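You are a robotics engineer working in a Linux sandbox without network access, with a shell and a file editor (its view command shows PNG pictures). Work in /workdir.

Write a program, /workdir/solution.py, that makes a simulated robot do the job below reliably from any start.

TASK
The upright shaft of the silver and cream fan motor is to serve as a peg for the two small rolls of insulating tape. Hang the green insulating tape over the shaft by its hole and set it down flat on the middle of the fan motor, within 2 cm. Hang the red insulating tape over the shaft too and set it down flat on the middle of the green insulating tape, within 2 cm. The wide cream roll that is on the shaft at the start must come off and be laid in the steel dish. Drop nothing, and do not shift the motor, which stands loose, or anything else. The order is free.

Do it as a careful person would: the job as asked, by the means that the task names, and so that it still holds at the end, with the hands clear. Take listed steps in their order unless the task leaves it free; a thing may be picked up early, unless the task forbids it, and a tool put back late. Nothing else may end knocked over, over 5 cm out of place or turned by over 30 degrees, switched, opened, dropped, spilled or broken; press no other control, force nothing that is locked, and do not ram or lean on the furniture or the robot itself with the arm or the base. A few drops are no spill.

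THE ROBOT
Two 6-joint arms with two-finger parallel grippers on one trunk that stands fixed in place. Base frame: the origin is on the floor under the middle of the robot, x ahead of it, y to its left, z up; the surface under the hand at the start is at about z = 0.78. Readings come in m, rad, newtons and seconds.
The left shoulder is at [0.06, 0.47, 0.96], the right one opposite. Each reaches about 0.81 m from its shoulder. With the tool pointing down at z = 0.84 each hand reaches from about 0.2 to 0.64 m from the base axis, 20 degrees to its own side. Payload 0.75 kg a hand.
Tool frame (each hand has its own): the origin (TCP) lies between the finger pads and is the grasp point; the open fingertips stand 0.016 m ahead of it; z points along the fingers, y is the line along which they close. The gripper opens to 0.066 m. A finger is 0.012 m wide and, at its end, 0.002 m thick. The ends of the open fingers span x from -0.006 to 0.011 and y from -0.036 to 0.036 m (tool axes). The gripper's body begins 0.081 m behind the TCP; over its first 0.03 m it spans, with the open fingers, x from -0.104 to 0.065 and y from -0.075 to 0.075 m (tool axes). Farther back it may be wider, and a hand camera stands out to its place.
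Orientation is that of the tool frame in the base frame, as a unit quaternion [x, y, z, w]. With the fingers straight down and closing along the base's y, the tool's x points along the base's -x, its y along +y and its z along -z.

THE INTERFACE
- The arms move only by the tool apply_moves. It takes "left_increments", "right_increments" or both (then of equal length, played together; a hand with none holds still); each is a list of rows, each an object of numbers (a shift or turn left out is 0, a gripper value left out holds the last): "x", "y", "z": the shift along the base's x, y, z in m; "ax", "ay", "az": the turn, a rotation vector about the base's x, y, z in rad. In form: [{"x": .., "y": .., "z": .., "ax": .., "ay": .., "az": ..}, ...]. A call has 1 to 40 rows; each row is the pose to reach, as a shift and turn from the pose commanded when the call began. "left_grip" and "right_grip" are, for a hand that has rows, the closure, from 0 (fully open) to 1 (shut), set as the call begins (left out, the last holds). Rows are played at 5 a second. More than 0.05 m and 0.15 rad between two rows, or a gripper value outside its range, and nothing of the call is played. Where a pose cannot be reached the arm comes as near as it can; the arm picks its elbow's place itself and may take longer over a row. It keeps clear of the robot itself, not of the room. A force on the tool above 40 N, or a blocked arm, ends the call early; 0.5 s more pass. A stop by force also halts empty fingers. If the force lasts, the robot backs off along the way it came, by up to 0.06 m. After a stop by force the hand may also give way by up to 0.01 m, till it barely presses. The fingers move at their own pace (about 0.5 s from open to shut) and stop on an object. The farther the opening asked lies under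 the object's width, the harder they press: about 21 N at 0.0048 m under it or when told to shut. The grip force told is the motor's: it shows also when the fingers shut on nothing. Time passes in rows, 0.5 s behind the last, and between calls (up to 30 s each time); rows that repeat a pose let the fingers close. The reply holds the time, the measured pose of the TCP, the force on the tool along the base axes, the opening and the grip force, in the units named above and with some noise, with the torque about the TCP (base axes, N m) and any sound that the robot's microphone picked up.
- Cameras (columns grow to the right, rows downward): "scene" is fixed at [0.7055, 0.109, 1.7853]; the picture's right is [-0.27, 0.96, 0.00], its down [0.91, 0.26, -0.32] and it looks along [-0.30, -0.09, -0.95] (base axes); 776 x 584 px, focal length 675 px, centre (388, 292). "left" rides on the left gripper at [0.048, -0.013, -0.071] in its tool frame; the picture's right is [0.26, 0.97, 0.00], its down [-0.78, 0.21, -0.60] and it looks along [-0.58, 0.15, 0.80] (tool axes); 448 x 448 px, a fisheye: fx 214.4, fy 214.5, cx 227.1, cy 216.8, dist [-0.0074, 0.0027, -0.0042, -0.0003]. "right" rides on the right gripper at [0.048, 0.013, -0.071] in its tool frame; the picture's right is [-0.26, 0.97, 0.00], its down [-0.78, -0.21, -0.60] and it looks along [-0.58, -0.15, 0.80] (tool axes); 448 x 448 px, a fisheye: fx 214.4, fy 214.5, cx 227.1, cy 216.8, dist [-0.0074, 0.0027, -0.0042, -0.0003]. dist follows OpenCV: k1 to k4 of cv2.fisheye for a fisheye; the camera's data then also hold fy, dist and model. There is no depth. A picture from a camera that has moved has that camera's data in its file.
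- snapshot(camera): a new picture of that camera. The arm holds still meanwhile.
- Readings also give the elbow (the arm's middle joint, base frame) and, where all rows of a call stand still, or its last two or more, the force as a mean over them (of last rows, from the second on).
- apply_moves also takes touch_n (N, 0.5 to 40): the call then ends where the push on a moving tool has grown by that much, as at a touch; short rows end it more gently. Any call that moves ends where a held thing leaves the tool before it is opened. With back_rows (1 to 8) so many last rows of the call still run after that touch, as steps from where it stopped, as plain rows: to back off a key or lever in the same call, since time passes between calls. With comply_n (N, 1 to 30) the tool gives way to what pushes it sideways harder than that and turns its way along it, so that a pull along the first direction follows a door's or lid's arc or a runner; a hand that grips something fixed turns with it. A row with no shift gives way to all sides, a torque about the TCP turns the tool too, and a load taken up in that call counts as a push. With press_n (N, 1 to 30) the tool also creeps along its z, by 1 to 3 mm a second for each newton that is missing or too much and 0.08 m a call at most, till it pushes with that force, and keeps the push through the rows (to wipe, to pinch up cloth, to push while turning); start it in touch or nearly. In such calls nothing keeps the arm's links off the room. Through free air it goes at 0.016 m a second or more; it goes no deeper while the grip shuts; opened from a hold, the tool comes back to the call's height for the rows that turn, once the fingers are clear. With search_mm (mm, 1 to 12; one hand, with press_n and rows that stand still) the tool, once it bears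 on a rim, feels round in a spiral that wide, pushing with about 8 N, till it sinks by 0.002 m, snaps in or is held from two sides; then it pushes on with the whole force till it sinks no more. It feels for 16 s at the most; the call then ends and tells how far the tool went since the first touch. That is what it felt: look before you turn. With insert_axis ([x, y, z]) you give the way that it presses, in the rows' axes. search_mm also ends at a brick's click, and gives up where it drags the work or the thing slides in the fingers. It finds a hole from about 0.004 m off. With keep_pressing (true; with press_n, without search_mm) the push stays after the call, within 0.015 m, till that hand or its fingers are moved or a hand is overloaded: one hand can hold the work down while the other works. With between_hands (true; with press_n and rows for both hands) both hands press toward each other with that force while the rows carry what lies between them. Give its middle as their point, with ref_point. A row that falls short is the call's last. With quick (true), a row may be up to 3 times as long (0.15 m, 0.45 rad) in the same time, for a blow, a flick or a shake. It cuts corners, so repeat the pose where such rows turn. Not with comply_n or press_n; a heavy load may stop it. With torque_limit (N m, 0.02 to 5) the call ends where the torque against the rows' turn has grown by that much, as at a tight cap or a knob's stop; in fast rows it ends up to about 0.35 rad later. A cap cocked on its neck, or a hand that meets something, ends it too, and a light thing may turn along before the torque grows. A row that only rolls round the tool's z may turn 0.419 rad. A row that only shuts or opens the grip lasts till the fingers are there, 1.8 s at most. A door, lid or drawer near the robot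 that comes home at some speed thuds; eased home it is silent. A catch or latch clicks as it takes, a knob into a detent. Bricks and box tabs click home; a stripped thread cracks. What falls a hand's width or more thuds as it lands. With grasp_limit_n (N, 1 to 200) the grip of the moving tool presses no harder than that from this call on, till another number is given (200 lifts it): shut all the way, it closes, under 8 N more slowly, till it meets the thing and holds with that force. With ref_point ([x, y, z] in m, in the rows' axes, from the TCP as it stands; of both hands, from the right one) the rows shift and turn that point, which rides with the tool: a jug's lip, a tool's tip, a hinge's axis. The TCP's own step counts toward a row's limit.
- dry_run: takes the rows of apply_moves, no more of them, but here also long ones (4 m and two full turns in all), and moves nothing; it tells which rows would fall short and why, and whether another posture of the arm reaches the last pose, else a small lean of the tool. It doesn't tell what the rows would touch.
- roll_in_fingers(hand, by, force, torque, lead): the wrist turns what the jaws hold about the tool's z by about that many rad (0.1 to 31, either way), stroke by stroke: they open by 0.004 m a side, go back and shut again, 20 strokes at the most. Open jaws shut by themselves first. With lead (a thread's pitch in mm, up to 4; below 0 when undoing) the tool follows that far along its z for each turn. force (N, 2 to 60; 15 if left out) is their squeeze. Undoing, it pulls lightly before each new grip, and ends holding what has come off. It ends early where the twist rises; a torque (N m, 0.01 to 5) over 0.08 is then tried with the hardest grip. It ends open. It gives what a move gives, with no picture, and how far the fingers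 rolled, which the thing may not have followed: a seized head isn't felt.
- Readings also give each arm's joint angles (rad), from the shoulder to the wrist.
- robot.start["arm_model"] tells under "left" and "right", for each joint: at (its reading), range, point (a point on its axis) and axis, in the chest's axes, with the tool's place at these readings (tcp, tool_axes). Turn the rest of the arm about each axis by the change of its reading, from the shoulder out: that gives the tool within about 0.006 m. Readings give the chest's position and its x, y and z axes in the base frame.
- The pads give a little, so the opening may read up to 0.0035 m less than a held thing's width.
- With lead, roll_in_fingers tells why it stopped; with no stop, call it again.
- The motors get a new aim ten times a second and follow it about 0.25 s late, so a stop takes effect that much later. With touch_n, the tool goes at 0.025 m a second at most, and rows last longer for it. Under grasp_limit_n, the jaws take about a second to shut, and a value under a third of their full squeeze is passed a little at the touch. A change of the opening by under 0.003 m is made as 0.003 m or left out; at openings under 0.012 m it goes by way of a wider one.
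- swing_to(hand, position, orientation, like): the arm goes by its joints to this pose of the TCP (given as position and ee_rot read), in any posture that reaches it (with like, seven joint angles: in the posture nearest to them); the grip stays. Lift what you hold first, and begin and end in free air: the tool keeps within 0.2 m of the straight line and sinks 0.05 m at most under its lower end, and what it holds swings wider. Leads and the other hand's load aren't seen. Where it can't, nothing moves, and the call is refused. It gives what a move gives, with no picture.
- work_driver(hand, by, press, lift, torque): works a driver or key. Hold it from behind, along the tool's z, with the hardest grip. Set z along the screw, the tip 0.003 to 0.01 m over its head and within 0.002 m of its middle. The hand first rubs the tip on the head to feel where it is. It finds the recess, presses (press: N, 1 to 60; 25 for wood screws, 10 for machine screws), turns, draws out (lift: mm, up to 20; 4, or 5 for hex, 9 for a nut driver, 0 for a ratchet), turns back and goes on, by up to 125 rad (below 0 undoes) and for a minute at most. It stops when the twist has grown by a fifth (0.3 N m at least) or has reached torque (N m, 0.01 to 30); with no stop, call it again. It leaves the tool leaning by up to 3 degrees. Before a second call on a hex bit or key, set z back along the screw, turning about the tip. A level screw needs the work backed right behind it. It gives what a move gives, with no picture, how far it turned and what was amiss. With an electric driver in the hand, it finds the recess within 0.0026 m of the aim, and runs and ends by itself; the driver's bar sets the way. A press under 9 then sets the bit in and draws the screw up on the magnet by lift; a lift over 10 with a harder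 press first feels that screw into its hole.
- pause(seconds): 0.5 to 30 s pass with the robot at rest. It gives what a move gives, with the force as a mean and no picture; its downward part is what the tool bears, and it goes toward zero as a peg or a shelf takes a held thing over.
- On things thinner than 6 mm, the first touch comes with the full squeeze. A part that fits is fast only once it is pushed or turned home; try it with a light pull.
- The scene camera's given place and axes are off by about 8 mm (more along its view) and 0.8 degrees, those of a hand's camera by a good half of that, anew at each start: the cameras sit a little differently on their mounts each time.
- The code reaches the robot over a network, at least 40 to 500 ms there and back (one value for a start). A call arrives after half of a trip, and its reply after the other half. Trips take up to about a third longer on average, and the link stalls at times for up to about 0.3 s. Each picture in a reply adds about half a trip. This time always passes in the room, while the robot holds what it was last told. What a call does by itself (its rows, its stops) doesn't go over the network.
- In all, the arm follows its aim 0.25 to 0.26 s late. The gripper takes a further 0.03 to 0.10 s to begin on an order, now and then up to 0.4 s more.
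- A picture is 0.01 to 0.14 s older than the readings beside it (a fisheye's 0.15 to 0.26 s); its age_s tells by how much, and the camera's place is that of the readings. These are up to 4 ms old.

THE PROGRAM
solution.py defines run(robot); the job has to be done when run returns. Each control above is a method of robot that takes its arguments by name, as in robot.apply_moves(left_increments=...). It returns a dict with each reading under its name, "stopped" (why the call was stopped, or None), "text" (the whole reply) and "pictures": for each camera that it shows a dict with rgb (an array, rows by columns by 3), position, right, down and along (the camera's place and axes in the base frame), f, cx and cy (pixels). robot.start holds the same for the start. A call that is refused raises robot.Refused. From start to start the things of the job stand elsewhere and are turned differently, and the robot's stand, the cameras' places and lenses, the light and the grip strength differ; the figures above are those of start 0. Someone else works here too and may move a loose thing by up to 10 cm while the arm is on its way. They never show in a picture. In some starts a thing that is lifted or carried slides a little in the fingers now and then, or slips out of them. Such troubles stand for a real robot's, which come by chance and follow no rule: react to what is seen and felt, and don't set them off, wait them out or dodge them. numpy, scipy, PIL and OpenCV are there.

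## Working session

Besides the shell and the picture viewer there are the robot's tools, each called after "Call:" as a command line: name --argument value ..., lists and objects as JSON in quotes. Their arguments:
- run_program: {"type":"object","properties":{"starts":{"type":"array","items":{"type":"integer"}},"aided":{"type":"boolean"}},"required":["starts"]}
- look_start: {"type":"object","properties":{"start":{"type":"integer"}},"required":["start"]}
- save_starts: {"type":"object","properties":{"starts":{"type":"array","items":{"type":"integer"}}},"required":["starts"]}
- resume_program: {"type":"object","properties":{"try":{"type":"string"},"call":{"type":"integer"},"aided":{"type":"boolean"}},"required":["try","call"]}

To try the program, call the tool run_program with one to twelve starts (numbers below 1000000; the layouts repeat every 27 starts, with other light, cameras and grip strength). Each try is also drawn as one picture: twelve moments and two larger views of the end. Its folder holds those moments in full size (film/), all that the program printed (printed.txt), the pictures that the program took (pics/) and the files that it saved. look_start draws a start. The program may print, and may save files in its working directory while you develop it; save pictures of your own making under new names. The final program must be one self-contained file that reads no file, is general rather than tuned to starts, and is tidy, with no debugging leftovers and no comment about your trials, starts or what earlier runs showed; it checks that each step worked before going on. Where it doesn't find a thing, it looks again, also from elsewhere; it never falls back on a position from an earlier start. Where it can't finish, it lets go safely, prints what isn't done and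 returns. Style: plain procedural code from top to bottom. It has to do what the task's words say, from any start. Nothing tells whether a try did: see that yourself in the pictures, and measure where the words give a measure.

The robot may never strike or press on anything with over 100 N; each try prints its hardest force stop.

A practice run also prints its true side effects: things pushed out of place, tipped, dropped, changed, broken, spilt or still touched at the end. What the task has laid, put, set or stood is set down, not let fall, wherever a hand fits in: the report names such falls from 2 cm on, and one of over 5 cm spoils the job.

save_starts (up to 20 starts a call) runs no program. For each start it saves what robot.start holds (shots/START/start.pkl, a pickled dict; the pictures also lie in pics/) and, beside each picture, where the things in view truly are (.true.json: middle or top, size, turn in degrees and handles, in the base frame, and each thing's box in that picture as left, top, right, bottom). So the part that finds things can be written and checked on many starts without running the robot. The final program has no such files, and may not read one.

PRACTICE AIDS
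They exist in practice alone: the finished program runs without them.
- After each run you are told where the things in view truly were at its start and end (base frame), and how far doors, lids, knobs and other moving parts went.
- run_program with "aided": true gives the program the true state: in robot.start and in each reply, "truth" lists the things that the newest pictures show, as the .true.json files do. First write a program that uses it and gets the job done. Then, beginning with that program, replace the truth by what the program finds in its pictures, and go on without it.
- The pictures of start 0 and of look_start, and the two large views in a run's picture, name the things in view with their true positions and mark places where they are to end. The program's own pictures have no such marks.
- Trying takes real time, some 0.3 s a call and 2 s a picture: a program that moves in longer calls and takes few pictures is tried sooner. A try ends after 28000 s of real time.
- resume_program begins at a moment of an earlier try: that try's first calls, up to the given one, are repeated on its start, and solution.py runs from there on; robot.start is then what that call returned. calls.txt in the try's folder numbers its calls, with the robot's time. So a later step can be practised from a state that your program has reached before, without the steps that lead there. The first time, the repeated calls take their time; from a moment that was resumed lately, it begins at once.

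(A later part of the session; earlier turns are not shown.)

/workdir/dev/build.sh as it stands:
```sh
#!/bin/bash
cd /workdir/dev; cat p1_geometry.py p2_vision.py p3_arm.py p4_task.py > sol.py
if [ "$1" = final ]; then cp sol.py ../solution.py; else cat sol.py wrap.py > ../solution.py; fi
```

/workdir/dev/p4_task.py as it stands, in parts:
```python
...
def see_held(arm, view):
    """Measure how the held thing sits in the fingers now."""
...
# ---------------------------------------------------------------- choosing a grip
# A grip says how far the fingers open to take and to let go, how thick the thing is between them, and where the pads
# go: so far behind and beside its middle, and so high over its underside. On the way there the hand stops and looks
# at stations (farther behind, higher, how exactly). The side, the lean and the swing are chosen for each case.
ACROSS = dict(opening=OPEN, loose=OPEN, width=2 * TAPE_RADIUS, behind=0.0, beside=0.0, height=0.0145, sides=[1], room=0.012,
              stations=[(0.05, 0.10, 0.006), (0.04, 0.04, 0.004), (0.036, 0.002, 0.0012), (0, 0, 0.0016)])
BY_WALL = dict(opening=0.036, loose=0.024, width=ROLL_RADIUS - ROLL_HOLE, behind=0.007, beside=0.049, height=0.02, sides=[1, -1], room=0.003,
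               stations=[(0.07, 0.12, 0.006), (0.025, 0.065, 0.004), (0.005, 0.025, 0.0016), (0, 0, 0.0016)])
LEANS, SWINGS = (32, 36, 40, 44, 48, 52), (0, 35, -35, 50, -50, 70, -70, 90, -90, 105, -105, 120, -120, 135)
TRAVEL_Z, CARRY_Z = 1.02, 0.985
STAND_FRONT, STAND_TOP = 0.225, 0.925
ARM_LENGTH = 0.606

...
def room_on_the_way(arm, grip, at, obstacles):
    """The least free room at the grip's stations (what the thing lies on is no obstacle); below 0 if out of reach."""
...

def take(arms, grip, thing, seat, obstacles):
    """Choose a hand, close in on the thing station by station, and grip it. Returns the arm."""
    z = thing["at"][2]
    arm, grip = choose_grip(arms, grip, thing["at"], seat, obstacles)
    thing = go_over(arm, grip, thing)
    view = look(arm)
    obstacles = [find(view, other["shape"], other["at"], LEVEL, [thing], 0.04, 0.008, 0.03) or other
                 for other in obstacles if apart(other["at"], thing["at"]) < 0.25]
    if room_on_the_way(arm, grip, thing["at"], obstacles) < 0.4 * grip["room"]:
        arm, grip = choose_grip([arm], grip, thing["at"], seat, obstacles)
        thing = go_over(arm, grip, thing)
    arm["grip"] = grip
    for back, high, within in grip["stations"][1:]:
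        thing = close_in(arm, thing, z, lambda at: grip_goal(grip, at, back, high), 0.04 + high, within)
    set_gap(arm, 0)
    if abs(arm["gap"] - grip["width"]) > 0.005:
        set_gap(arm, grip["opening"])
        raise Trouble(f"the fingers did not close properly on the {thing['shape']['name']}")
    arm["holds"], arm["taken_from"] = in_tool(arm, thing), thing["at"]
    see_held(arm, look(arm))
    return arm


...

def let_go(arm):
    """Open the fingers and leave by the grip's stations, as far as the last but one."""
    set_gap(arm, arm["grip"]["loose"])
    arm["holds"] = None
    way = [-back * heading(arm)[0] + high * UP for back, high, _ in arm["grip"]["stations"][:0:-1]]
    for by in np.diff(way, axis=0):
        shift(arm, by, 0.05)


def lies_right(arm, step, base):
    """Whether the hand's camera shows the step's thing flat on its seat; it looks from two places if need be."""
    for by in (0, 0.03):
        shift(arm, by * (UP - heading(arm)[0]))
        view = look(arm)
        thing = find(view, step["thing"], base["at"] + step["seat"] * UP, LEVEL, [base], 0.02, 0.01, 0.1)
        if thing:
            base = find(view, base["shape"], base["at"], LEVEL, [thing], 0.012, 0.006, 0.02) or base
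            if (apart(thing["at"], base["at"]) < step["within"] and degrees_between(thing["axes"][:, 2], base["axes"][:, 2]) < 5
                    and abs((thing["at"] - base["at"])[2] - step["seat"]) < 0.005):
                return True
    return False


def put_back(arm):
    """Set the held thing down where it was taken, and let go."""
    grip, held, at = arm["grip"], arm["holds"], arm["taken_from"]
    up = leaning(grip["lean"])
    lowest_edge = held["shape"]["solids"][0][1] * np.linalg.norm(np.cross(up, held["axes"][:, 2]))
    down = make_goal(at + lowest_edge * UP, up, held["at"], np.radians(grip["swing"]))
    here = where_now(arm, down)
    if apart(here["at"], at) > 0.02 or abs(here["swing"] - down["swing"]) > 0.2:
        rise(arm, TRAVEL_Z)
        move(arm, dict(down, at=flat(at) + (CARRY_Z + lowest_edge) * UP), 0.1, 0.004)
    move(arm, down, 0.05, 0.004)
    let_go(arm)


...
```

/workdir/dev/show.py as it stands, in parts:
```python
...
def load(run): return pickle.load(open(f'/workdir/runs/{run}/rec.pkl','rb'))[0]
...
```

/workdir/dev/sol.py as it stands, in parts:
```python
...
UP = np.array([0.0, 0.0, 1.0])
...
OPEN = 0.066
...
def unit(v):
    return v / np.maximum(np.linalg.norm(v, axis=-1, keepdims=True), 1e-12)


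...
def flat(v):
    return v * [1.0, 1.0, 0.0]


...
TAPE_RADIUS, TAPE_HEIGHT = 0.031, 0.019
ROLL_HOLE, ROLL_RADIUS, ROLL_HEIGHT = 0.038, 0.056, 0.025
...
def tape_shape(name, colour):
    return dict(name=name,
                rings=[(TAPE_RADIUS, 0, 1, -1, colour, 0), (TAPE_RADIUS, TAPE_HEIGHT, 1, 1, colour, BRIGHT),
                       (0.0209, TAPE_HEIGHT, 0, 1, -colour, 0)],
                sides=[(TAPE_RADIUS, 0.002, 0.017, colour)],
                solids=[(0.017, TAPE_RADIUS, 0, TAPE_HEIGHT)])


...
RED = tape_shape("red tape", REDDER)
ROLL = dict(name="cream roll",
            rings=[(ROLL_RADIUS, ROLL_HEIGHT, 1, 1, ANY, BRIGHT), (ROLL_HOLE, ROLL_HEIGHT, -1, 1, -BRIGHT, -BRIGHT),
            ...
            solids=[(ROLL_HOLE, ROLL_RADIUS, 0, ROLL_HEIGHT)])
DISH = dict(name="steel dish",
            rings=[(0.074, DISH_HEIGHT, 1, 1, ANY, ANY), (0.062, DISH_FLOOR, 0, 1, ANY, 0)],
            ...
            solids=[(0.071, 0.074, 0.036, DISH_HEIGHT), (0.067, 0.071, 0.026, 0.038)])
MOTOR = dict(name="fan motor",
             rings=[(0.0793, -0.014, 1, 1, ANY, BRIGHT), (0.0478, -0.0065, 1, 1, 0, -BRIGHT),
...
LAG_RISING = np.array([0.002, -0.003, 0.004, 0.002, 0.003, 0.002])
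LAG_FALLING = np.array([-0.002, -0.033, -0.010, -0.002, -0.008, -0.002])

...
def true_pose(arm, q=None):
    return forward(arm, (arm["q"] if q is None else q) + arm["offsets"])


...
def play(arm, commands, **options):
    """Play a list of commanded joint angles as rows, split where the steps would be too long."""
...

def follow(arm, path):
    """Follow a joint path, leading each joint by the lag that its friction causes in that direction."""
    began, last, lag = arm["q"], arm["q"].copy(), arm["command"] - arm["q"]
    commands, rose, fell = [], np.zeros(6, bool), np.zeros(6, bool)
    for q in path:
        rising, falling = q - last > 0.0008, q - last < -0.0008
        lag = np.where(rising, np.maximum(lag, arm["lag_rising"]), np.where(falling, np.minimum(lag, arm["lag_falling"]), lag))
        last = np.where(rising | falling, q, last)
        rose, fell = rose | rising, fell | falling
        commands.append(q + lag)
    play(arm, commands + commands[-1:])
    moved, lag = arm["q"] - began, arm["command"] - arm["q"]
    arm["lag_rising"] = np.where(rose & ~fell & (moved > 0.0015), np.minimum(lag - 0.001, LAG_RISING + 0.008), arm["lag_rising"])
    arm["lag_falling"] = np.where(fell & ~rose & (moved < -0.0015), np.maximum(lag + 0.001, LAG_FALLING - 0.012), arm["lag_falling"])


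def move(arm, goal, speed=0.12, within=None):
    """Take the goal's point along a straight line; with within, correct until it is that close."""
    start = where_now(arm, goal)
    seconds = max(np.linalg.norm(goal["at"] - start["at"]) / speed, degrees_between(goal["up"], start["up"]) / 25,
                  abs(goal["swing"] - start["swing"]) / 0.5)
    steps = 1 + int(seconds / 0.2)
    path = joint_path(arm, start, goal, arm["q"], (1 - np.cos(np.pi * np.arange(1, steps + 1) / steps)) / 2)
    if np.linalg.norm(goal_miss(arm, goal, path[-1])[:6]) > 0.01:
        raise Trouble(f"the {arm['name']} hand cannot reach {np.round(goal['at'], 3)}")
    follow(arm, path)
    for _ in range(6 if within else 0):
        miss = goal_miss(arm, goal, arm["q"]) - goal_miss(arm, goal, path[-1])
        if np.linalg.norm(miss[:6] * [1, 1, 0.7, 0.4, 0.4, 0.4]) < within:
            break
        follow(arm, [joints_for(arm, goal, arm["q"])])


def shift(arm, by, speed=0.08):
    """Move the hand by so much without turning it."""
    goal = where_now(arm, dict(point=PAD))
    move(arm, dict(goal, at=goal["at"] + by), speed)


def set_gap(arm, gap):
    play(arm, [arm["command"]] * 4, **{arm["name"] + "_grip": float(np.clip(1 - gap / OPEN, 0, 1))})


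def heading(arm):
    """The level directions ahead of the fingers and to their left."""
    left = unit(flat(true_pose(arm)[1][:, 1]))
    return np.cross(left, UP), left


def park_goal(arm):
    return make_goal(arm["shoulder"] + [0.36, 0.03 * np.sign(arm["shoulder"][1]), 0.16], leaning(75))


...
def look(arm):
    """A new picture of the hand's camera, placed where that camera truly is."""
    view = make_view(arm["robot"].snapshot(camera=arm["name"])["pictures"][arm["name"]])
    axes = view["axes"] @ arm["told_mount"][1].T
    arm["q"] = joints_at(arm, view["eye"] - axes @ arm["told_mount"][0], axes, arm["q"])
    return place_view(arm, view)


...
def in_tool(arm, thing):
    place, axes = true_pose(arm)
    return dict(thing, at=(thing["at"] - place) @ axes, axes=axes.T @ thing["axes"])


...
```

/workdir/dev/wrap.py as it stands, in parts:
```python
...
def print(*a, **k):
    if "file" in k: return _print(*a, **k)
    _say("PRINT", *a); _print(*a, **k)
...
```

View /tmp/o.png

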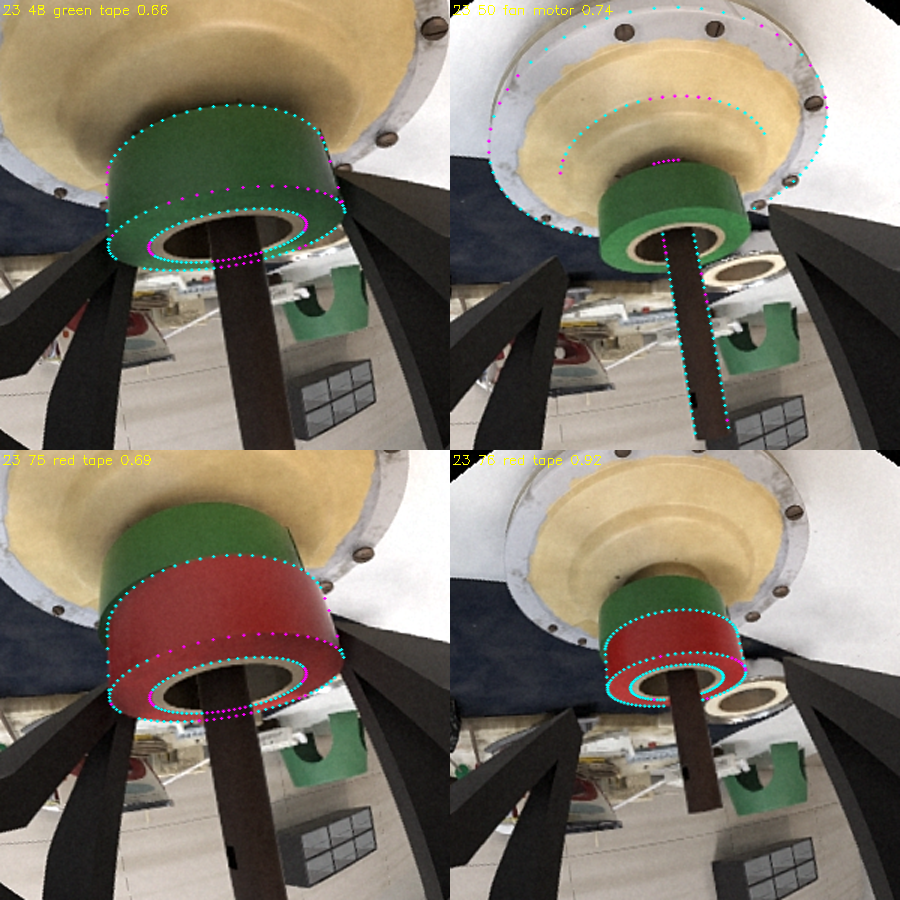

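```bash
cd /workdir; cat > /tmp/lag.py <<'E'
import glob,pickle,numpy as np
np.set_printoptions(precision=1,suppress=True,linewidth=200)
allr={}
for n,d in enumerate(sorted(glob.glob('runs/016_start*'))+sorted(glob.glob('runs/015_start*'))):
    J=pickle.load(open(d+'/rec.pkl','rb'))[1]
    for name,q0,path,cmd,q in J:
        dq=np.diff(np.vstack([q0,path]),axis=0)
        for j in (0,1,2,3,4,5):
            if (q-q0)[j]<-0.01 and dq[:,j].max()<0.0008: allr.setdefault((j,'fall'),[]).append((2*n+(name=='left'),q[1],q[2],q[4],(cmd-q)[j],(q-q0)[j],len(path)))
            if (q-q0)[j]>0.01 and dq[:,j].min()>-0.0008: allr.setdefault((j,'rise'),[]).append((2*n+(name=='left'),q[1],q[2],q[4],(cmd-q)[j],(q-q0)[j],len(path)))
for key in sorted(allr):
    r=np.array(allr[key]); y=r[:,4]*1000
    G=(r[:,0][:,None]==np.unique(r[:,0])).astype(float)
    res0=y-G@np.linalg.lstsq(G,y,rcond=None)[0]
    X=np.c_[G,np.sin(r[:,1]),np.sin(r[:,1]+r[:,2]),np.sin(r[:,1]+r[:,2]+r[:,3])]
    c=np.linalg.lstsq(X,y,rcond=None)[0]; res=y-X@c
    print(key,len(y),'mean %.1f sd %.1f  per-arm sd %.1f  with posture %.1f'%(y.mean(),y.std(),res0.std(),res.std()),c[-3:],np.percentile(y,[1,10,50,90,99]))
r=np.array(allr[(1,'fall')])
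for lo in np.arange(-0.6,0.8,0.15):
    m=(r[:,1]>=lo)&(r[:,1]<lo+.15)
    if m.sum()>3: print('%.2f'%lo,m.sum(),np.percentile(r[m,4]*1000,[5,25,50,75,95]))
E
python /tmp/lag.py
python - <<'E'
import pickle,numpy as np
np.set_printoptions(precision=1,suppress=True,linewidth=200)
J=pickle.load(open('/workdir/runs/016_start23/rec.pkl','rb'))[1]
for name,q0,path,cmd,q in J[-42:]:
    print(name[0],np.round(q,2),'moved',(q-q0)*1000,'wanted',(path[-1]-q0)*1000,'lag',(cmd-q)*1000)
E
```

```text
(0, 'fall') 193 mean -2.4 sd 2.6  per-arm sd 2.1  with posture 2.1 [-0.2 -1.  -0.8] [-7.2 -5.3 -2.7  0.7  4.7]
(0, 'rise') 258 mean 2.4 sd 2.8  per-arm sd 2.4  with posture 2.4 [-2.   0.6 -1.6] [-6.2 -0.9  2.5  5.2  8.7]
(1, 'fall') 490 mean -41.7 sd 16.5  per-arm sd 13.6  with posture 11.2 [-33.2 -42.9   7. ] [-57.6 -52.  -44.7 -30.2  31.2]
(1, 'rise') 806 mean -1.5 sd 18.4  per-arm sd 13.3  with posture 12.6 [-14.7 -23.1   7.5] [-12.7  -8.8  -3.8   1.3 138.7]
(2, 'fall') 706 mean -13.4 sd 12.0  per-arm sd 10.9  with posture 10.8 [ 4.2  7.6 -5.8] [-33.1 -21.3 -14.3  -7.9  46.3]
(2, 'rise') 519 mean 1.9 sd 11.8  per-arm sd 9.7  with posture 9.6 [-2.1 11.  -5.1] [-11.4  -5.3   0.2   6.3  53.7]
(3, 'fall') 520 mean 1.4 sd 31.9  per-arm sd 28.0  with posture 27.9 [-1.8 11.7 -9.1] [-54.6 -11.7   1.6  14.8  89.1]
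(3, 'rise') 531 mean 4.4 sd 24.2  per-arm sd 21.4  with posture 21.3 [ -0.2 -11.3  10.1] [-41.8 -11.4   1.2  16.8 116.1]
(4, 'fall') 758 mean -8.5 sd 18.8  per-arm sd 12.9  with posture 12.8 [ 5.8  5.1 -9.4] [-123.1  -13.1   -5.6   -0.2    5.1]
(4, 'rise') 688 mean -1.9 sd 19.5  per-arm sd 13.3  with posture 13.2 [  0.1   8.8 -10.7] [-122.6   -5.7    1.4    7.5   11.7]
(5, 'fall') 586 mean -2.8 sd 21.0  per-arm sd 18.6  with posture 18.4 [ 4.2 12.4 -8.9] [-99.3 -14.9  -0.6  11.6  34.1]
(5, 'rise') 522 mean 1.4 sd 33.5  per-arm sd 29.4  with posture 29.3 [ -0.9 -19.5  11.1] [-66.5 -13.8  -0.2  13.6  56.8]
-0.45 9 [-27.1 -25.8 -24.1 -23.2 -20. ]
-0.30 24 [-32.9 -29.3 -27.6 -25.2 -23.4]
-0.15 29 [-38.1 -34.  -32.5 -30.5 -28.4]
0.00 32 [-42.7 -38.  -36.7 -35.8  -0.1]
0.15 53 [-47.3 -44.  -41.4 -37.9 -31.2]
0.30 110 [-50.3 -46.6 -44.  -40.1 -32.6]
0.45 140 [-52.8 -49.6 -47.5 -44.6 -41.9]
0.60 75 [-55.  -52.8 -50.  -47.9 -41. ]
0.75 16 [-62.2 -57.8 -55.6 -51.7 -48.2]
r [ 0.6  0.3  2.4  0.1 -0.2  0. ] moved [-2.4 -2.4 -0.9 11.6 -6.9 -9.2] wanted [-4.7 -1.9 -0.3 -3.7 -5.7  4.2] lag [ -7.4 -32.4  -9.  -36.1  -2.1  31. ]
r [ 0.6  0.2  2.4  0.  -0.1  0.1] moved [   0.6 -136.5   -0.9  -19.4  130.    10.9] wanted [   0.5 -136.7   -6.2  -17.2  140.7   15.9] lag [ -1.9 -33.4 -13.9 -11.8   9.6  15. ]
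r [ 0.6 -0.2  2.1  0.   0.5  0. ] moved [  -1.7 -383.6 -240.6   14.1  634.4   -9.8] wanted [  -0.2 -377.5 -242.5   48.7  628.5  -42.3] lag [ -4.9 -27.5 -16.6  23.8   4.5 -22.5]
r [0.8 0.5 1.3 0.1 0.7 0. ] moved [ 241.2  644.9 -847.8   23.3  204.6  -21.7] wanted [ 242.1  644.3 -855.2   20.6  207.6  -19.6] lag [ -2.4  -2.4 -23.6  17.5   6.6 -16.1]
r [0.8 0.6 1.1 0.1 0.8 0.1] moved [ -12.6  116.4 -177.7   14.9   48.1   34.5] wanted [ -12.4  115.6 -174.9   11.3   42.8   18.3] lag [ -6.3  -3.9 -20.8  11.    1.2  -6.2]
r [0.8 0.6 1.2 0.1 0.7 0. ] moved [  -3.2   23.9   91.6  -13.4 -110.9  -27.4] wanted [  -0.3   19.8   98.5   -4.1 -123.9  -16. ] lag [ -2.9  -7.1   2.3  -1.5 -14.2  -2.5]
r [0.8 0.6 1.2 0.1 0.6 0. ] moved [  0.4   1.5   9.2  15.4 -17.2   6.1] wanted [  3.   -4.1   7.    9.3 -13.1  11.5] lag [ -0.3 -32.1   0.1   3.9 -10.    2.8]
r [0.8 0.6 1.3 0.1 0.5 0. ] moved [   0.9   41.4   67.9   -3.9 -109.6    5.3] wanted [   2.5   44.    60.7   -8.4 -104.3    5.5] lag [ 1.8 -5.5 -8.  -5.1 -3.7  3.9]
r [0.8 0.7 1.3 0.  0.5 0.1] moved [  3.3  36.9   7.9 -21.8 -45.2  13.2] wanted [  1.2  35.8  15.   -5.5 -50.6  -0.7] lag [ -0.1  -6.6  -2.   10.1  -8.1 -10.3]
r [0.8 0.7 1.3 0.1 0.5 0. ] moved [ -4.    0.3   1.   23.   -2.8 -21.4] wanted [ -2.1  -1.1   7.1  16.3  -5.4 -13.9] lag [ -3.4 -27.9   4.1   3.4 -10.7  -2.8]
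r [0.8 0.7 1.3 0.1 0.5 0. ] moved [ 0.2  0.1  8.4 -2.  -5.4  2. ] wanted [ 1.9 -1.4  6.1 -6.7 -2.6  7.5] lag [  0.6 -29.5   1.8  -1.3  -7.9   8.4]
r [0.8 0.7 1.3 0.1 0.5 0. ] moved [  1.6   6.    2.9 -16.4  -8.4  19. ] wanted [ 2.5 13.   0.1 -6.7 -9.8  6.5] lag [ 2.2 -0.6 -3.5  6.4 -8.2 -2.7]
r [0.8 0.6 1.5 0.1 0.4 0. ] moved [ -0.5 -99.8 211.6  15.  -91.4 -13. ] wanted [   0.1 -116.3  206.4   -2.9  -90.1    3.1] lag [  1.7 -43.   -4.4 -10.5  -6.5  12.4]
r [0.8 0.5 1.5 0.  0.5 0.1] moved [  0.1 -71.  -19.5 -16.1  84.5  15.2] wanted [  0.  -71.9 -14.6  -0.2  86.5   0.2] lag [  1.7 -43.9 -14.9   5.4   2.2  -2.6]
r [0.8 0.5 1.5 0.  0.5 0.1] moved [ 1.1 -1.6  0.2 -3.3 -0.4  3.5] wanted [-0.  -0.   0.   0.2 -0.  -0.3] lag [  0.6 -42.4 -15.1   8.9   2.6  -6.4]
r [0.8 0.4 1.3 0.  0.7 0.1] moved [   1.5 -101.9 -173.1    4.7  273.3   -3.5] wanted [  -0.  -101.  -175.4    7.1  276.4   -8.5] lag [ -1.2 -42.1 -18.7  13.    8.3 -15.1]
r [0.5 0.1 1.8 0.  0.6 0.1] moved [ 585.   687.3 -650.7  -51.7  548.5   54.8] wanted [ 584.3  686.8 -650.6  -23.1  548.7   24.1] lag [  0.5  -2.1 -17.7   5.    7.4  -5.9]
r [0.5 0.2 2.  0.1 0.2 0. ] moved [  -6.5  177.2  219.5   44.6 -401.2  -55.7] wanted [  -1.   178.5  219.5   29.  -398.3  -31.1] lag [ 3.1 -1.1 -5.4 -5.7 -2.6 10.6]
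r [ 0.5  0.4  2.   0.1  0.1 -0. ] moved [ -12.9  136.5   39.8   54.9 -163.4  -54.1] wanted [ -16.8  136.3   45.9  -16.7 -169.6   17.9] lag [ -0.9  -2.4   0.1 -76.2  -7.9  77.2]
r [ 0.5  0.5  2.   0.1 -0.1 -0. ] moved [  -6.3  104.6   -7.1  -31.7 -103.5   26.8] wanted [  -3.2  104.2    0.7  -72.6 -111.6   65.3] lag [  2.   -3.8  -8.9 -47.6 -15.   50.1]
r [ 0.5  0.5  2.   0.  -0.1  0.1] moved [  1.5   0.2   5.7 -83.8 -13.8  81.8] wanted [  3.1  -0.4   7.8 -40.9  -8.1  38.5] lag [ 3.6 -4.4  1.2 -4.8 -9.4  6.8]
r [ 0.5  0.5  2.   0.  -0.1  0.1] moved [  1.6  -0.8   3.4  18.8   8.3 -16.5] wanted [  1.6  -0.6   2.1  42.8   5.7 -43.3] lag [  3.6  -4.2  -0.1  19.3   3.8 -20. ]
r [ 0.5  0.5  2.   0.1 -0.1 -0. ] moved [ -0.2  -6.4   2.8  57.3  -6.1 -58.2] wanted [ -2.   -1.4  -0.4  24.8  -5.8 -27.9] lag [  1.2 -36.1  -3.  -13.   -8.1  11.2]
r [ 0.5  0.5  2.   0.1 -0.1 -0. ] moved [ -0.1   2.7  -3.4  15.1  -5.4 -16.1] wanted [ -1.8   5.   -3.2 -32.5   0.3  30.3] lag [ -0.6  -2.4 -16.5 -60.6  -2.4  57.6]
r [ 0.5  0.5  2.  -0.  -0.1  0.1] moved [  -0.5    4.5   -4.9 -120.2    3.8  111. ] wanted [ -1.7   2.3   0.2 -47.6   5.7  46.4] lag [ -1.8  -4.6 -11.4  12.    4.7  -7.1]
r [ 0.5  0.5  2.   0.  -0.1  0.1] moved [ -1.5  -1.3   5.3  48.    2.4 -34.4] wanted [ -1.2  -2.2   5.1  72.5   1.9 -64.6] lag [ -1.6 -36.   -1.3  36.5   4.2 -37.3]
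r [ 0.5  0.6  1.9  0.1  0.  -0. ] moved [   1.9   75.4 -154.6   94.3   73.6  -99.1] wanted [   0.9   77.5 -154.3   26.7   73.6  -32.7] lag [  1.6  -3.6 -15.1 -28.4   4.4  25.8]
r [ 0.5  0.5  1.9 -0.   0.1  0.1] moved [   0.2  -87.5   -8.3 -115.9  103.   117. ] wanted [ -0.1 -94.7  -4.1 -48.1  95.8  53.3] lag [  0.  -42.3  -9.9  57.4  -2.6 -53.6]
r [ 0.5  0.2  1.6  0.1  0.6 -0. ] moved [   1.8 -279.6 -195.5  103.   458.8 -101.6] wanted [   0.3 -275.2 -202.2   58.9  464.6  -57. ] lag [ -1.1 -38.9 -15.8   9.5   3.5  -7.1]
r [0.5 0.2 1.6 0.1 0.6 0. ] moved [ -1.6   7.5 -12.7 -27.5  12.   27.8] wanted [ -1.6   4.4  -6.7 -44.1   5.8  44.5] lag [-1.1 -7.6 -9.9 -7.1 -2.7  9.5]
r [0.8 0.4 1.3 0.1 0.7 0.1] moved [ 317.7  234.6 -359.   -17.8  125.1   26.4] wanted [ 319.4  236.4 -359.7  -16.8  120.    16.6] lag [  2.3  -6.4 -10.7  -5.1  -6.9  -1.2]
r [0.8 0.6 1.1 0.1 0.8 0.1] moved [  -7.7  136.1 -203.3   17.4   65.8    0.5] wanted [ -10.7  138.4 -215.5   14.6   80.4    1.6] lag [ -3.1  -4.1 -23.8   5.7   9.2  -0.9]
r [0.8 0.6 1.1 0.1 0.8 0. ] moved [ -6.8   4.7 -19.    2.8  20.6  -8.1] wanted [ -3.    2.3 -12.2  -2.8  14.6   1.1] lag [  0.7  -6.5 -17.1  -9.7   3.2   8.3]
r [0.8 0.6 1.2 0.1 0.7 0.1] moved [   0.6   17.   105.4   -8.6 -123.6    9. ] wanted [   2.7   17.2  104.9   -6.7 -123.2    9.9] lag [  3.8  -5.3  -2.8 -10.   -6.7  10.6]
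r [0.8 0.6 1.2 0.1 0.6 0. ] moved [  3.9  23.6  54.8   4.6 -81.  -10.1] wanted [  3.1  21.4  53.8   2.2 -77.5  -4.6] lag [ 2.8 -7.1 -4.8  2.3 -2.2 -0.7]
r [0.8 0.7 1.3 0.1 0.5 0.1] moved [  0.7  23.9  32.8 -12.2 -59.3  15.6] wanted [ -0.3  21.5  36.9  -3.7 -61.2   2.5] lag [  2.1 -10.2  -0.5  -0.6  -4.1  -3.5]
r [0.8 0.7 1.3 0.1 0.5 0.1] moved [  1.7   7.9   7.9   4.9 -18.5  -9.2] wanted [ -0.6  10.5  11.4   5.8 -22.4 -17.7] lag [ 0.5 -6.9  2.   2.2 -7.1 -8.7]
r [0.8 0.6 1.5 0.1 0.4 0. ] moved [  -3.1 -111.4  207.3    9.9  -84.7  -16.6] wanted [   0.1 -119.9  208.     0.9  -88.1   -0.9] lag [  3.2 -46.3   1.8  -7.8  -9.5   8. ]
r [0.8 0.5 1.4 0.1 0.5 0. ] moved [  1.3 -67.4 -26.9  -2.2  89.5   2.9] wanted [  0.  -64.8 -26.2  -2.6  91.    3. ] lag [  1.9 -43.8 -15.4  -8.3   3.7   8.1]
r [0.8 0.5 1.4 0.1 0.5 0. ] moved [ 0.2 -0.2 -1.1 -1.8 -0.5  1.4] wanted [ 0.  -0.   0.  -0.1 -0.   0.2] lag [  1.8 -43.6 -14.3  -6.6   4.2   6.8]
r [0.8 0.3 1.6 0.1 0.5 0. ] moved [   1.2 -137.5  117.6  -11.9   21.7    8.4] wanted [  -0.3 -130.5  105.7   -0.7   24.7    0.8] lag [  0.3 -36.9 -11.1   3.    8.1  -0.5]
r [0.8 0.3 1.5 0.1 0.7 0. ] moved [  1.1 -39.1 -72.3  -3.  125.4   2.8] wanted [  0.  -37.7 -80.1  -0.2 117.8   0.2] lag [ -0.2 -35.6 -22.2   5.1   1.3  -3.5]
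```

```bash
cd /workdir; cat >> /tmp/lag.py <<'E'
print()
for key in sorted(allr):
    if key[0] not in (1,2,4): continue
    r=np.array(allr[key]); y=r[:,4]*1000
    G=(r[:,0][:,None]==np.unique(r[:,0])).astype(float)
    for nm,F in (('none',np.zeros((len(y),0))),('q1',np.c_[r[:,1]]),('q2',np.c_[r[:,2]]),('q1q2',r[:,1:3]),('q1q2q4',r[:,1:4])):
        X=np.c_[G,F]; w=np.ones(len(y))
        for it in range(20):
            c=np.linalg.lstsq(X*w[:,None],y*w,rcond=None)[0]; res=y-X@c; w=1/np.sqrt(1+(res/5)**2)**2
        print(key,nm,'mad %.1f'%(1.48*np.median(abs(res))),'p90 %.1f'%np.percentile(abs(res),90),c[G.shape[1]:],'const',np.percentile(c[:G.shape[1]],[5,50,95]))
E
python /tmp/lag.py | tail -31
```

```text
(1, 'fall') none mad 4.2 p90 16.4 [] const [-50.9 -46.4 -37.4]
(1, 'fall') q1 mad 2.7 p90 6.9 [-24.2] const [-38.3 -34.9 -31.6]
(1, 'fall') q2 mad 3.7 p90 8.0 [14.] const [-69.7 -66.6 -63.3]
(1, 'fall') q1q2 mad 2.2 p90 5.8 [-16.7   8. ] const [-53.5 -50.5 -47.6]
(1, 'fall') q1q2q4 mad 2.1 p90 5.9 [-14.1  10.2   2.9] const [-59.8 -56.4 -53.4]
(1, 'rise') none mad 3.3 p90 6.4 [] const [-6.6 -4.6 -1.2]
(1, 'rise') q1 mad 2.6 p90 5.1 [-8.5] const [-2.4 -0.5  1.6]
(1, 'rise') q2 mad 2.6 p90 5.2 [5.1] const [-14.3 -12.8 -10.7]
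(1, 'rise') q1q2 mad 2.5 p90 4.7 [-4.9  3.2] const [-9.1 -7.4 -5.5]
(1, 'rise') q1q2q4 mad 2.4 p90 4.7 [-4.   3.9  1.2] const [-11.3  -9.5  -7.5]
(2, 'fall') none mad 3.9 p90 10.5 [] const [-16.8 -14.6 -12. ]
(2, 'fall') q1 mad 3.7 p90 9.7 [2.6] const [-18.2 -15.4 -12.8]
(2, 'fall') q2 mad 3.9 p90 10.1 [2.7] const [-21.2 -19.2 -16.4]
(2, 'fall') q1q2 mad 3.8 p90 9.9 [5.7 4.7] const [-26.6 -24.8 -21.6]
(2, 'fall') q1q2q4 mad 3.6 p90 9.4 [6.8 5.3 1.7] const [-28.8 -27.  -24.4]
(2, 'rise') none mad 3.5 p90 10.0 [] const [-3.1 -0.3  3.8]
(2, 'rise') q1 mad 3.4 p90 10.0 [0.2] const [-3.2 -0.4  3.7]
(2, 'rise') q2 mad 3.3 p90 9.8 [0.7] const [-4.3 -1.5  2.5]
(2, 'rise') q1q2 mad 3.3 p90 10.1 [2.8 2.4] const [-8.1 -5.3 -1.6]
(2, 'rise') q1q2q4 mad 3.3 p90 9.9 [3.1 2.8 1.5] const [-9.7 -7.  -2.9]
(4, 'fall') none mad 4.2 p90 9.0 [] const [-8.5 -5.2 -2.6]
(4, 'fall') q1 mad 4.3 p90 9.1 [-1.9] const [-7.6 -4.5 -1.9]
(4, 'fall') q2 mad 4.2 p90 9.0 [2.2] const [-11.9  -9.   -6.3]
(4, 'fall') q1q2 mad 4.2 p90 8.9 [0.4 2.4] const [-12.4  -9.6  -6.8]
(4, 'fall') q1q2q4 mad 4.1 p90 9.0 [1.9 3.8 3.3] const [-16.5 -14.  -11.3]
(4, 'rise') none mad 4.4 p90 9.6 [] const [-2.8  1.5  4.3]
(4, 'rise') q1 mad 4.4 p90 9.5 [0.9] const [-3.3  1.2  3.9]
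(4, 'rise') q2 mad 4.4 p90 9.6 [-0.2] const [-2.5  1.8  4.6]
(4, 'rise') q1q2 mad 4.4 p90 9.5 [1.1 0.4] const [-4.1  0.4  3.1]
(4, 'rise') q1q2q4 mad 4.4 p90 9.5 [4.1 3.6 5.6] const [-13.6  -8.9  -6.3]
```

```bash
cd /workdir; cp -r dev /tmp/dev_016; python - <<'E'
import re
p='dev/p3_arm.py'; s=open(p).read()
old=s[s.index('def follow(arm, path):'):s.index('def move(arm, goal')]
new='''def load(q):
    """A factor on each joint's lag: the shoulder's grows as the arm reaches out."""
    return np.maximum(1 + q * [0, 0.69, 0, 0, 0, 0], 0.5)


def follow(arm, path):
    """Follow a joint path, leading each joint by the lag that its friction causes in that direction."""
    began, last, lag = arm["q"], arm["q"], (arm["command"] - arm["q"]) / load(arm["q"])
    commands, rose, fell = [], np.zeros(6, bool), np.zeros(6, bool)
    for q in path:
        rising, falling = q - last > 0.0008, q - last < -0.0008
        lag = np.where(rising, np.maximum(lag, arm["lag_rising"]), lag)
        lag = np.where(falling, np.minimum(lag, arm["lag_falling"]), lag)
        last = np.where(rising | falling, q, last)
        rose, fell = rose | rising, fell | falling
        commands.append(q + lag * load(q))
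    play(arm, commands + commands[-1:])
    moved, lag = arm["q"] - began, (arm["command"] - arm["q"]) / load(arm["q"])
    only_rose, only_fell = rose & ~fell & (moved > 0.0015), fell & ~rose & (moved < -0.0015)
    arm["lag_rising"] = np.where(only_rose, np.minimum(lag - 0.001, LAG_RISING + 0.008), arm["lag_rising"])
    arm["lag_falling"] = np.where(only_fell, np.maximum(lag + 0.001, LAG_FALLING - 0.012), arm["lag_falling"])


'''
s=s.replace(old,new).replace('[-0.002, -0.033, -0.010,','[-0.002, -0.034, -0.012,')
open(p,'w').write(s)

p='dev/p4_task.py'; s=open(p).read()
old=s[s.index('# A grip says how far'):s.index('LEANS, SWINGS =')]
new='''# A grip says how far the fingers open to take and to let go, how thick the thing is between them, and where the pads
# go: so far behind and beside its middle, and so high over its underside. On the way there the hand stops and looks
# at stations (farther behind, higher, how exactly); it leaves in steps (back, up). The side, the lean and the swing
# are chosen for each case, so that the hand has the given room.
ACROSS = dict(opening=OPEN, loose=OPEN, width=2 * TAPE_RADIUS, behind=0.0, beside=0.0, height=0.0145,
              sides=[1], room=0.012, leave=[(0.04, 0.04)],
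              stations=[(0.05, 0.10, 0.006), (0.04, 0.04, 0.004), (0.036, 0.002, 0.0012), (0, 0, 0.0016)])
BY_WALL = dict(opening=0.036, loose=0.024, width=ROLL_RADIUS - ROLL_HOLE, behind=0.007, beside=0.049, height=0.02,
               sides=[1, -1], room=0.003, leave=[(0.005, 0.025), (0.02, 0.04)],
               stations=[(0.07, 0.12, 0.006), (0.025, 0.065, 0.004), (0.005, 0.025, 0.0016), (0, 0, 0.0016)])
'''
s=s.replace(old,new)
old=s[s.index('def let_go(arm):'):s.index('def lies_right')]
new='''def let_go(arm):
    set_gap(arm, arm["grip"]["loose"])
    arm["holds"] = None
    for back, up in arm["grip"]["leave"]:
        shift(arm, up * UP - back * heading(arm), 0.05)


'''
s=s.replace(old,new).replace('heading(arm)[0]','heading(arm)')
s=s.replace('''def take(arms, grip''','''def way_out(thing, obstacles):
    """The level shift that takes a thing clear of the rims of those that stand close beside it."""
    by = np.zeros(3)
    for other in obstacles:
        away = flat(thing["at"] - other["at"])
        beyond_rim = np.linalg.norm(away) - other["shape"]["radius"]
        if beyond_rim > 0:
            by += unit(away) * max(0, thing["shape"]["radius"] + 0.012 - beyond_rim)
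    return by


def take(arms, grip''')
s=s.replace('''    if room_on_the_way(arm, grip, thing["at"], obstacles) < 0.4''','''    aside = way_out(thing, obstacles)
    if room_on_the_way(arm, grip, thing["at"], obstacles) < 0.4''')
s=s.replace('''in_tool(arm, thing), thing["at"]
    see_held(arm, look(arm))
''','''in_tool(arm, thing), thing["at"] + aside
    see_held(arm, look(arm))
    if aside.any():
        shift(arm, aside + 0.006 * UP, 0.03)
''')
s=s.replace('held["shape"]["solids"][0][1] *','held["shape"]["radius"] *')
open(p,'w').write(s)

p='dev/p3_arm.py'; s=open(p).read()
old=s[s.index('def heading(arm):'):s.index('def park_goal')]
s=s.replace(old,'''def heading(arm):
    """The level direction ahead of the fingers."""
    return unit(np.cross(true_pose(arm)[1][:, 1], UP))


''')
open(p,'w').write(s)
p='dev/p2_vision.py'; s=open(p).read()
s=s.replace('dict(name=name,','dict(name=name, radius=TAPE_RADIUS,').replace('dict(name="cream roll",','dict(name="cream roll", radius=ROLL_RADIUS,').replace('dict(name="steel dish",','dict(name="steel dish", radius=0.074,').replace('dict(name="fan motor",','dict(name="fan motor", radius=0.0793,')
open(p,'w').write(s)
E
grep -n "heading" dev/*.py | grep -v sol.py; dev/build.sh; python -c "import solution"; rm -f log.txt; grep -n -E "STOP|GRIP|truth|PRINT" runs/016_start5/log.txt | cut -c1-200 | tail -32
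```

```text
dev/exp1.py:15:    q0 = arm["q"].copy(); c0 = arm["command"].copy(); side = heading(arm)[1]
dev/p3_arm.py:185:def heading(arm):
dev/p4_task.py:246:        shift(arm, up * UP - back * heading(arm), 0.05)
dev/p4_task.py:252:        shift(arm, by * (UP - heading(arm)))
100:  72   94.1   truth [('insulat', (0.475, 0.004, 0.986), 4)]
105:  74   96.7   truth [('insulat', (0.503, 0.052, 0.986), 0)]
110:  78  100.9   truth [('insulat', (0.5, 0.051, 0.945), 0)]
115:  84  107.2   truth [('insulat', (0.502, 0.051, 0.901), 1)]
120:  87  110.3   truth [('insulat', (0.501, 0.05, 0.879), 0)]
123:  89  111.9   truth [('insulat', (0.5, 0.051, 0.873), 0)]
129:  94  118.4   truth [('insulat', (0.5, 0.052, 0.872), 0)]
138:  97  123.4 GRIP right {'lean': 44, 'swing': 0, 'side': 1} cpu 0.1
153: 110  145.2   truth [('insulat', (0.544, -0.088, 0.789), 0)]
157: 112  147.1   truth [('insulat', (0.543, -0.087, 0.79), 1)]
160: 114  148.8   truth [('insulat', (0.544, -0.087, 0.827), 0)]
162: 115  152.5 STOPPED stopped in row 10 (right hand): the held thing left the tool; the commanded pose is now the measured one
164: 115  152.5 PRINT Starting the step afresh, because the arm was stopped in row 10 (right hand): the held thing left the tool; the commanded pose is now the measured one.
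166: 118  155.5   truth [('insulat', (0.541, -0.048, 0.789), 0)]
172: 118  155.5 GRIP right {'lean': 44, 'swing': 70, 'side': 1} cpu 0.5
191: 133  182.4   truth [('insulat', (0.541, -0.048, 0.79), 0)]
193: 136  186.2 STOPPED stopped in row 2 (right hand): the force on the tool passed its limit at 40 N (the readings are from after the stop); the commanded pose is now the measured one
195: 136  186.2 PRINT Trying again, because the arm was stopped in row 2 (right hand): the force on the tool passed its limit at 40 N (the readings are from after the stop); the commanded pose is now 
196: 137  187.8 STOPPED stopped in row 4 (right hand): the force on the tool passed its limit at 40 N (the readings are from after the stop); the commanded pose is now the measured one
198: 137  187.8 PRINT Trying again, because the arm was stopped in row 4 (right hand): the force on the tool passed its limit at 40 N (the readings are from after the stop); the commanded pose is now 
200: 140  190.2   truth [('insulat', (0.53, -0.056, 0.854), 8)]
203: 143  194.6   truth [('insulat', (0.532, -0.057, 0.995), 1)]
206: 145  198.6   truth [('insulat', (0.523, -0.067, 0.989), 4)]
209: 148  201.7   truth [('insulat', (0.473, -0.003, 0.99), 1)]
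214: 151  205.4   truth [('insulat', (0.504, 0.054, 0.987), 1)]
219: 153  207.4   truth [('insulat', (0.504, 0.052, 0.947), 1)]
224: 161  215.3   truth [('insulat', (0.506, 0.053, 0.921), 2)]
229: 164  217.7   truth [('insulat', (0.501, 0.051, 0.922), 0)]
234: 170  223.8   truth [('insulat', (0.501, 0.051, 0.9), 0)]
237: 172  225.3   truth [('insulat', (0.5, 0.052, 0.873), 1), ('insulat', (0.502, 0.049, 0.892), 1)]
243: 177  231.5   truth [('insulat', (0.5, 0.051, 0.872), 0), ('insulat', (0.502, 0.049, 0.891), 0)]
252: 180  235.6 PRINT Done: the cream roll lies in the dish, the green tape on the motor and the red tape on the green one.
```

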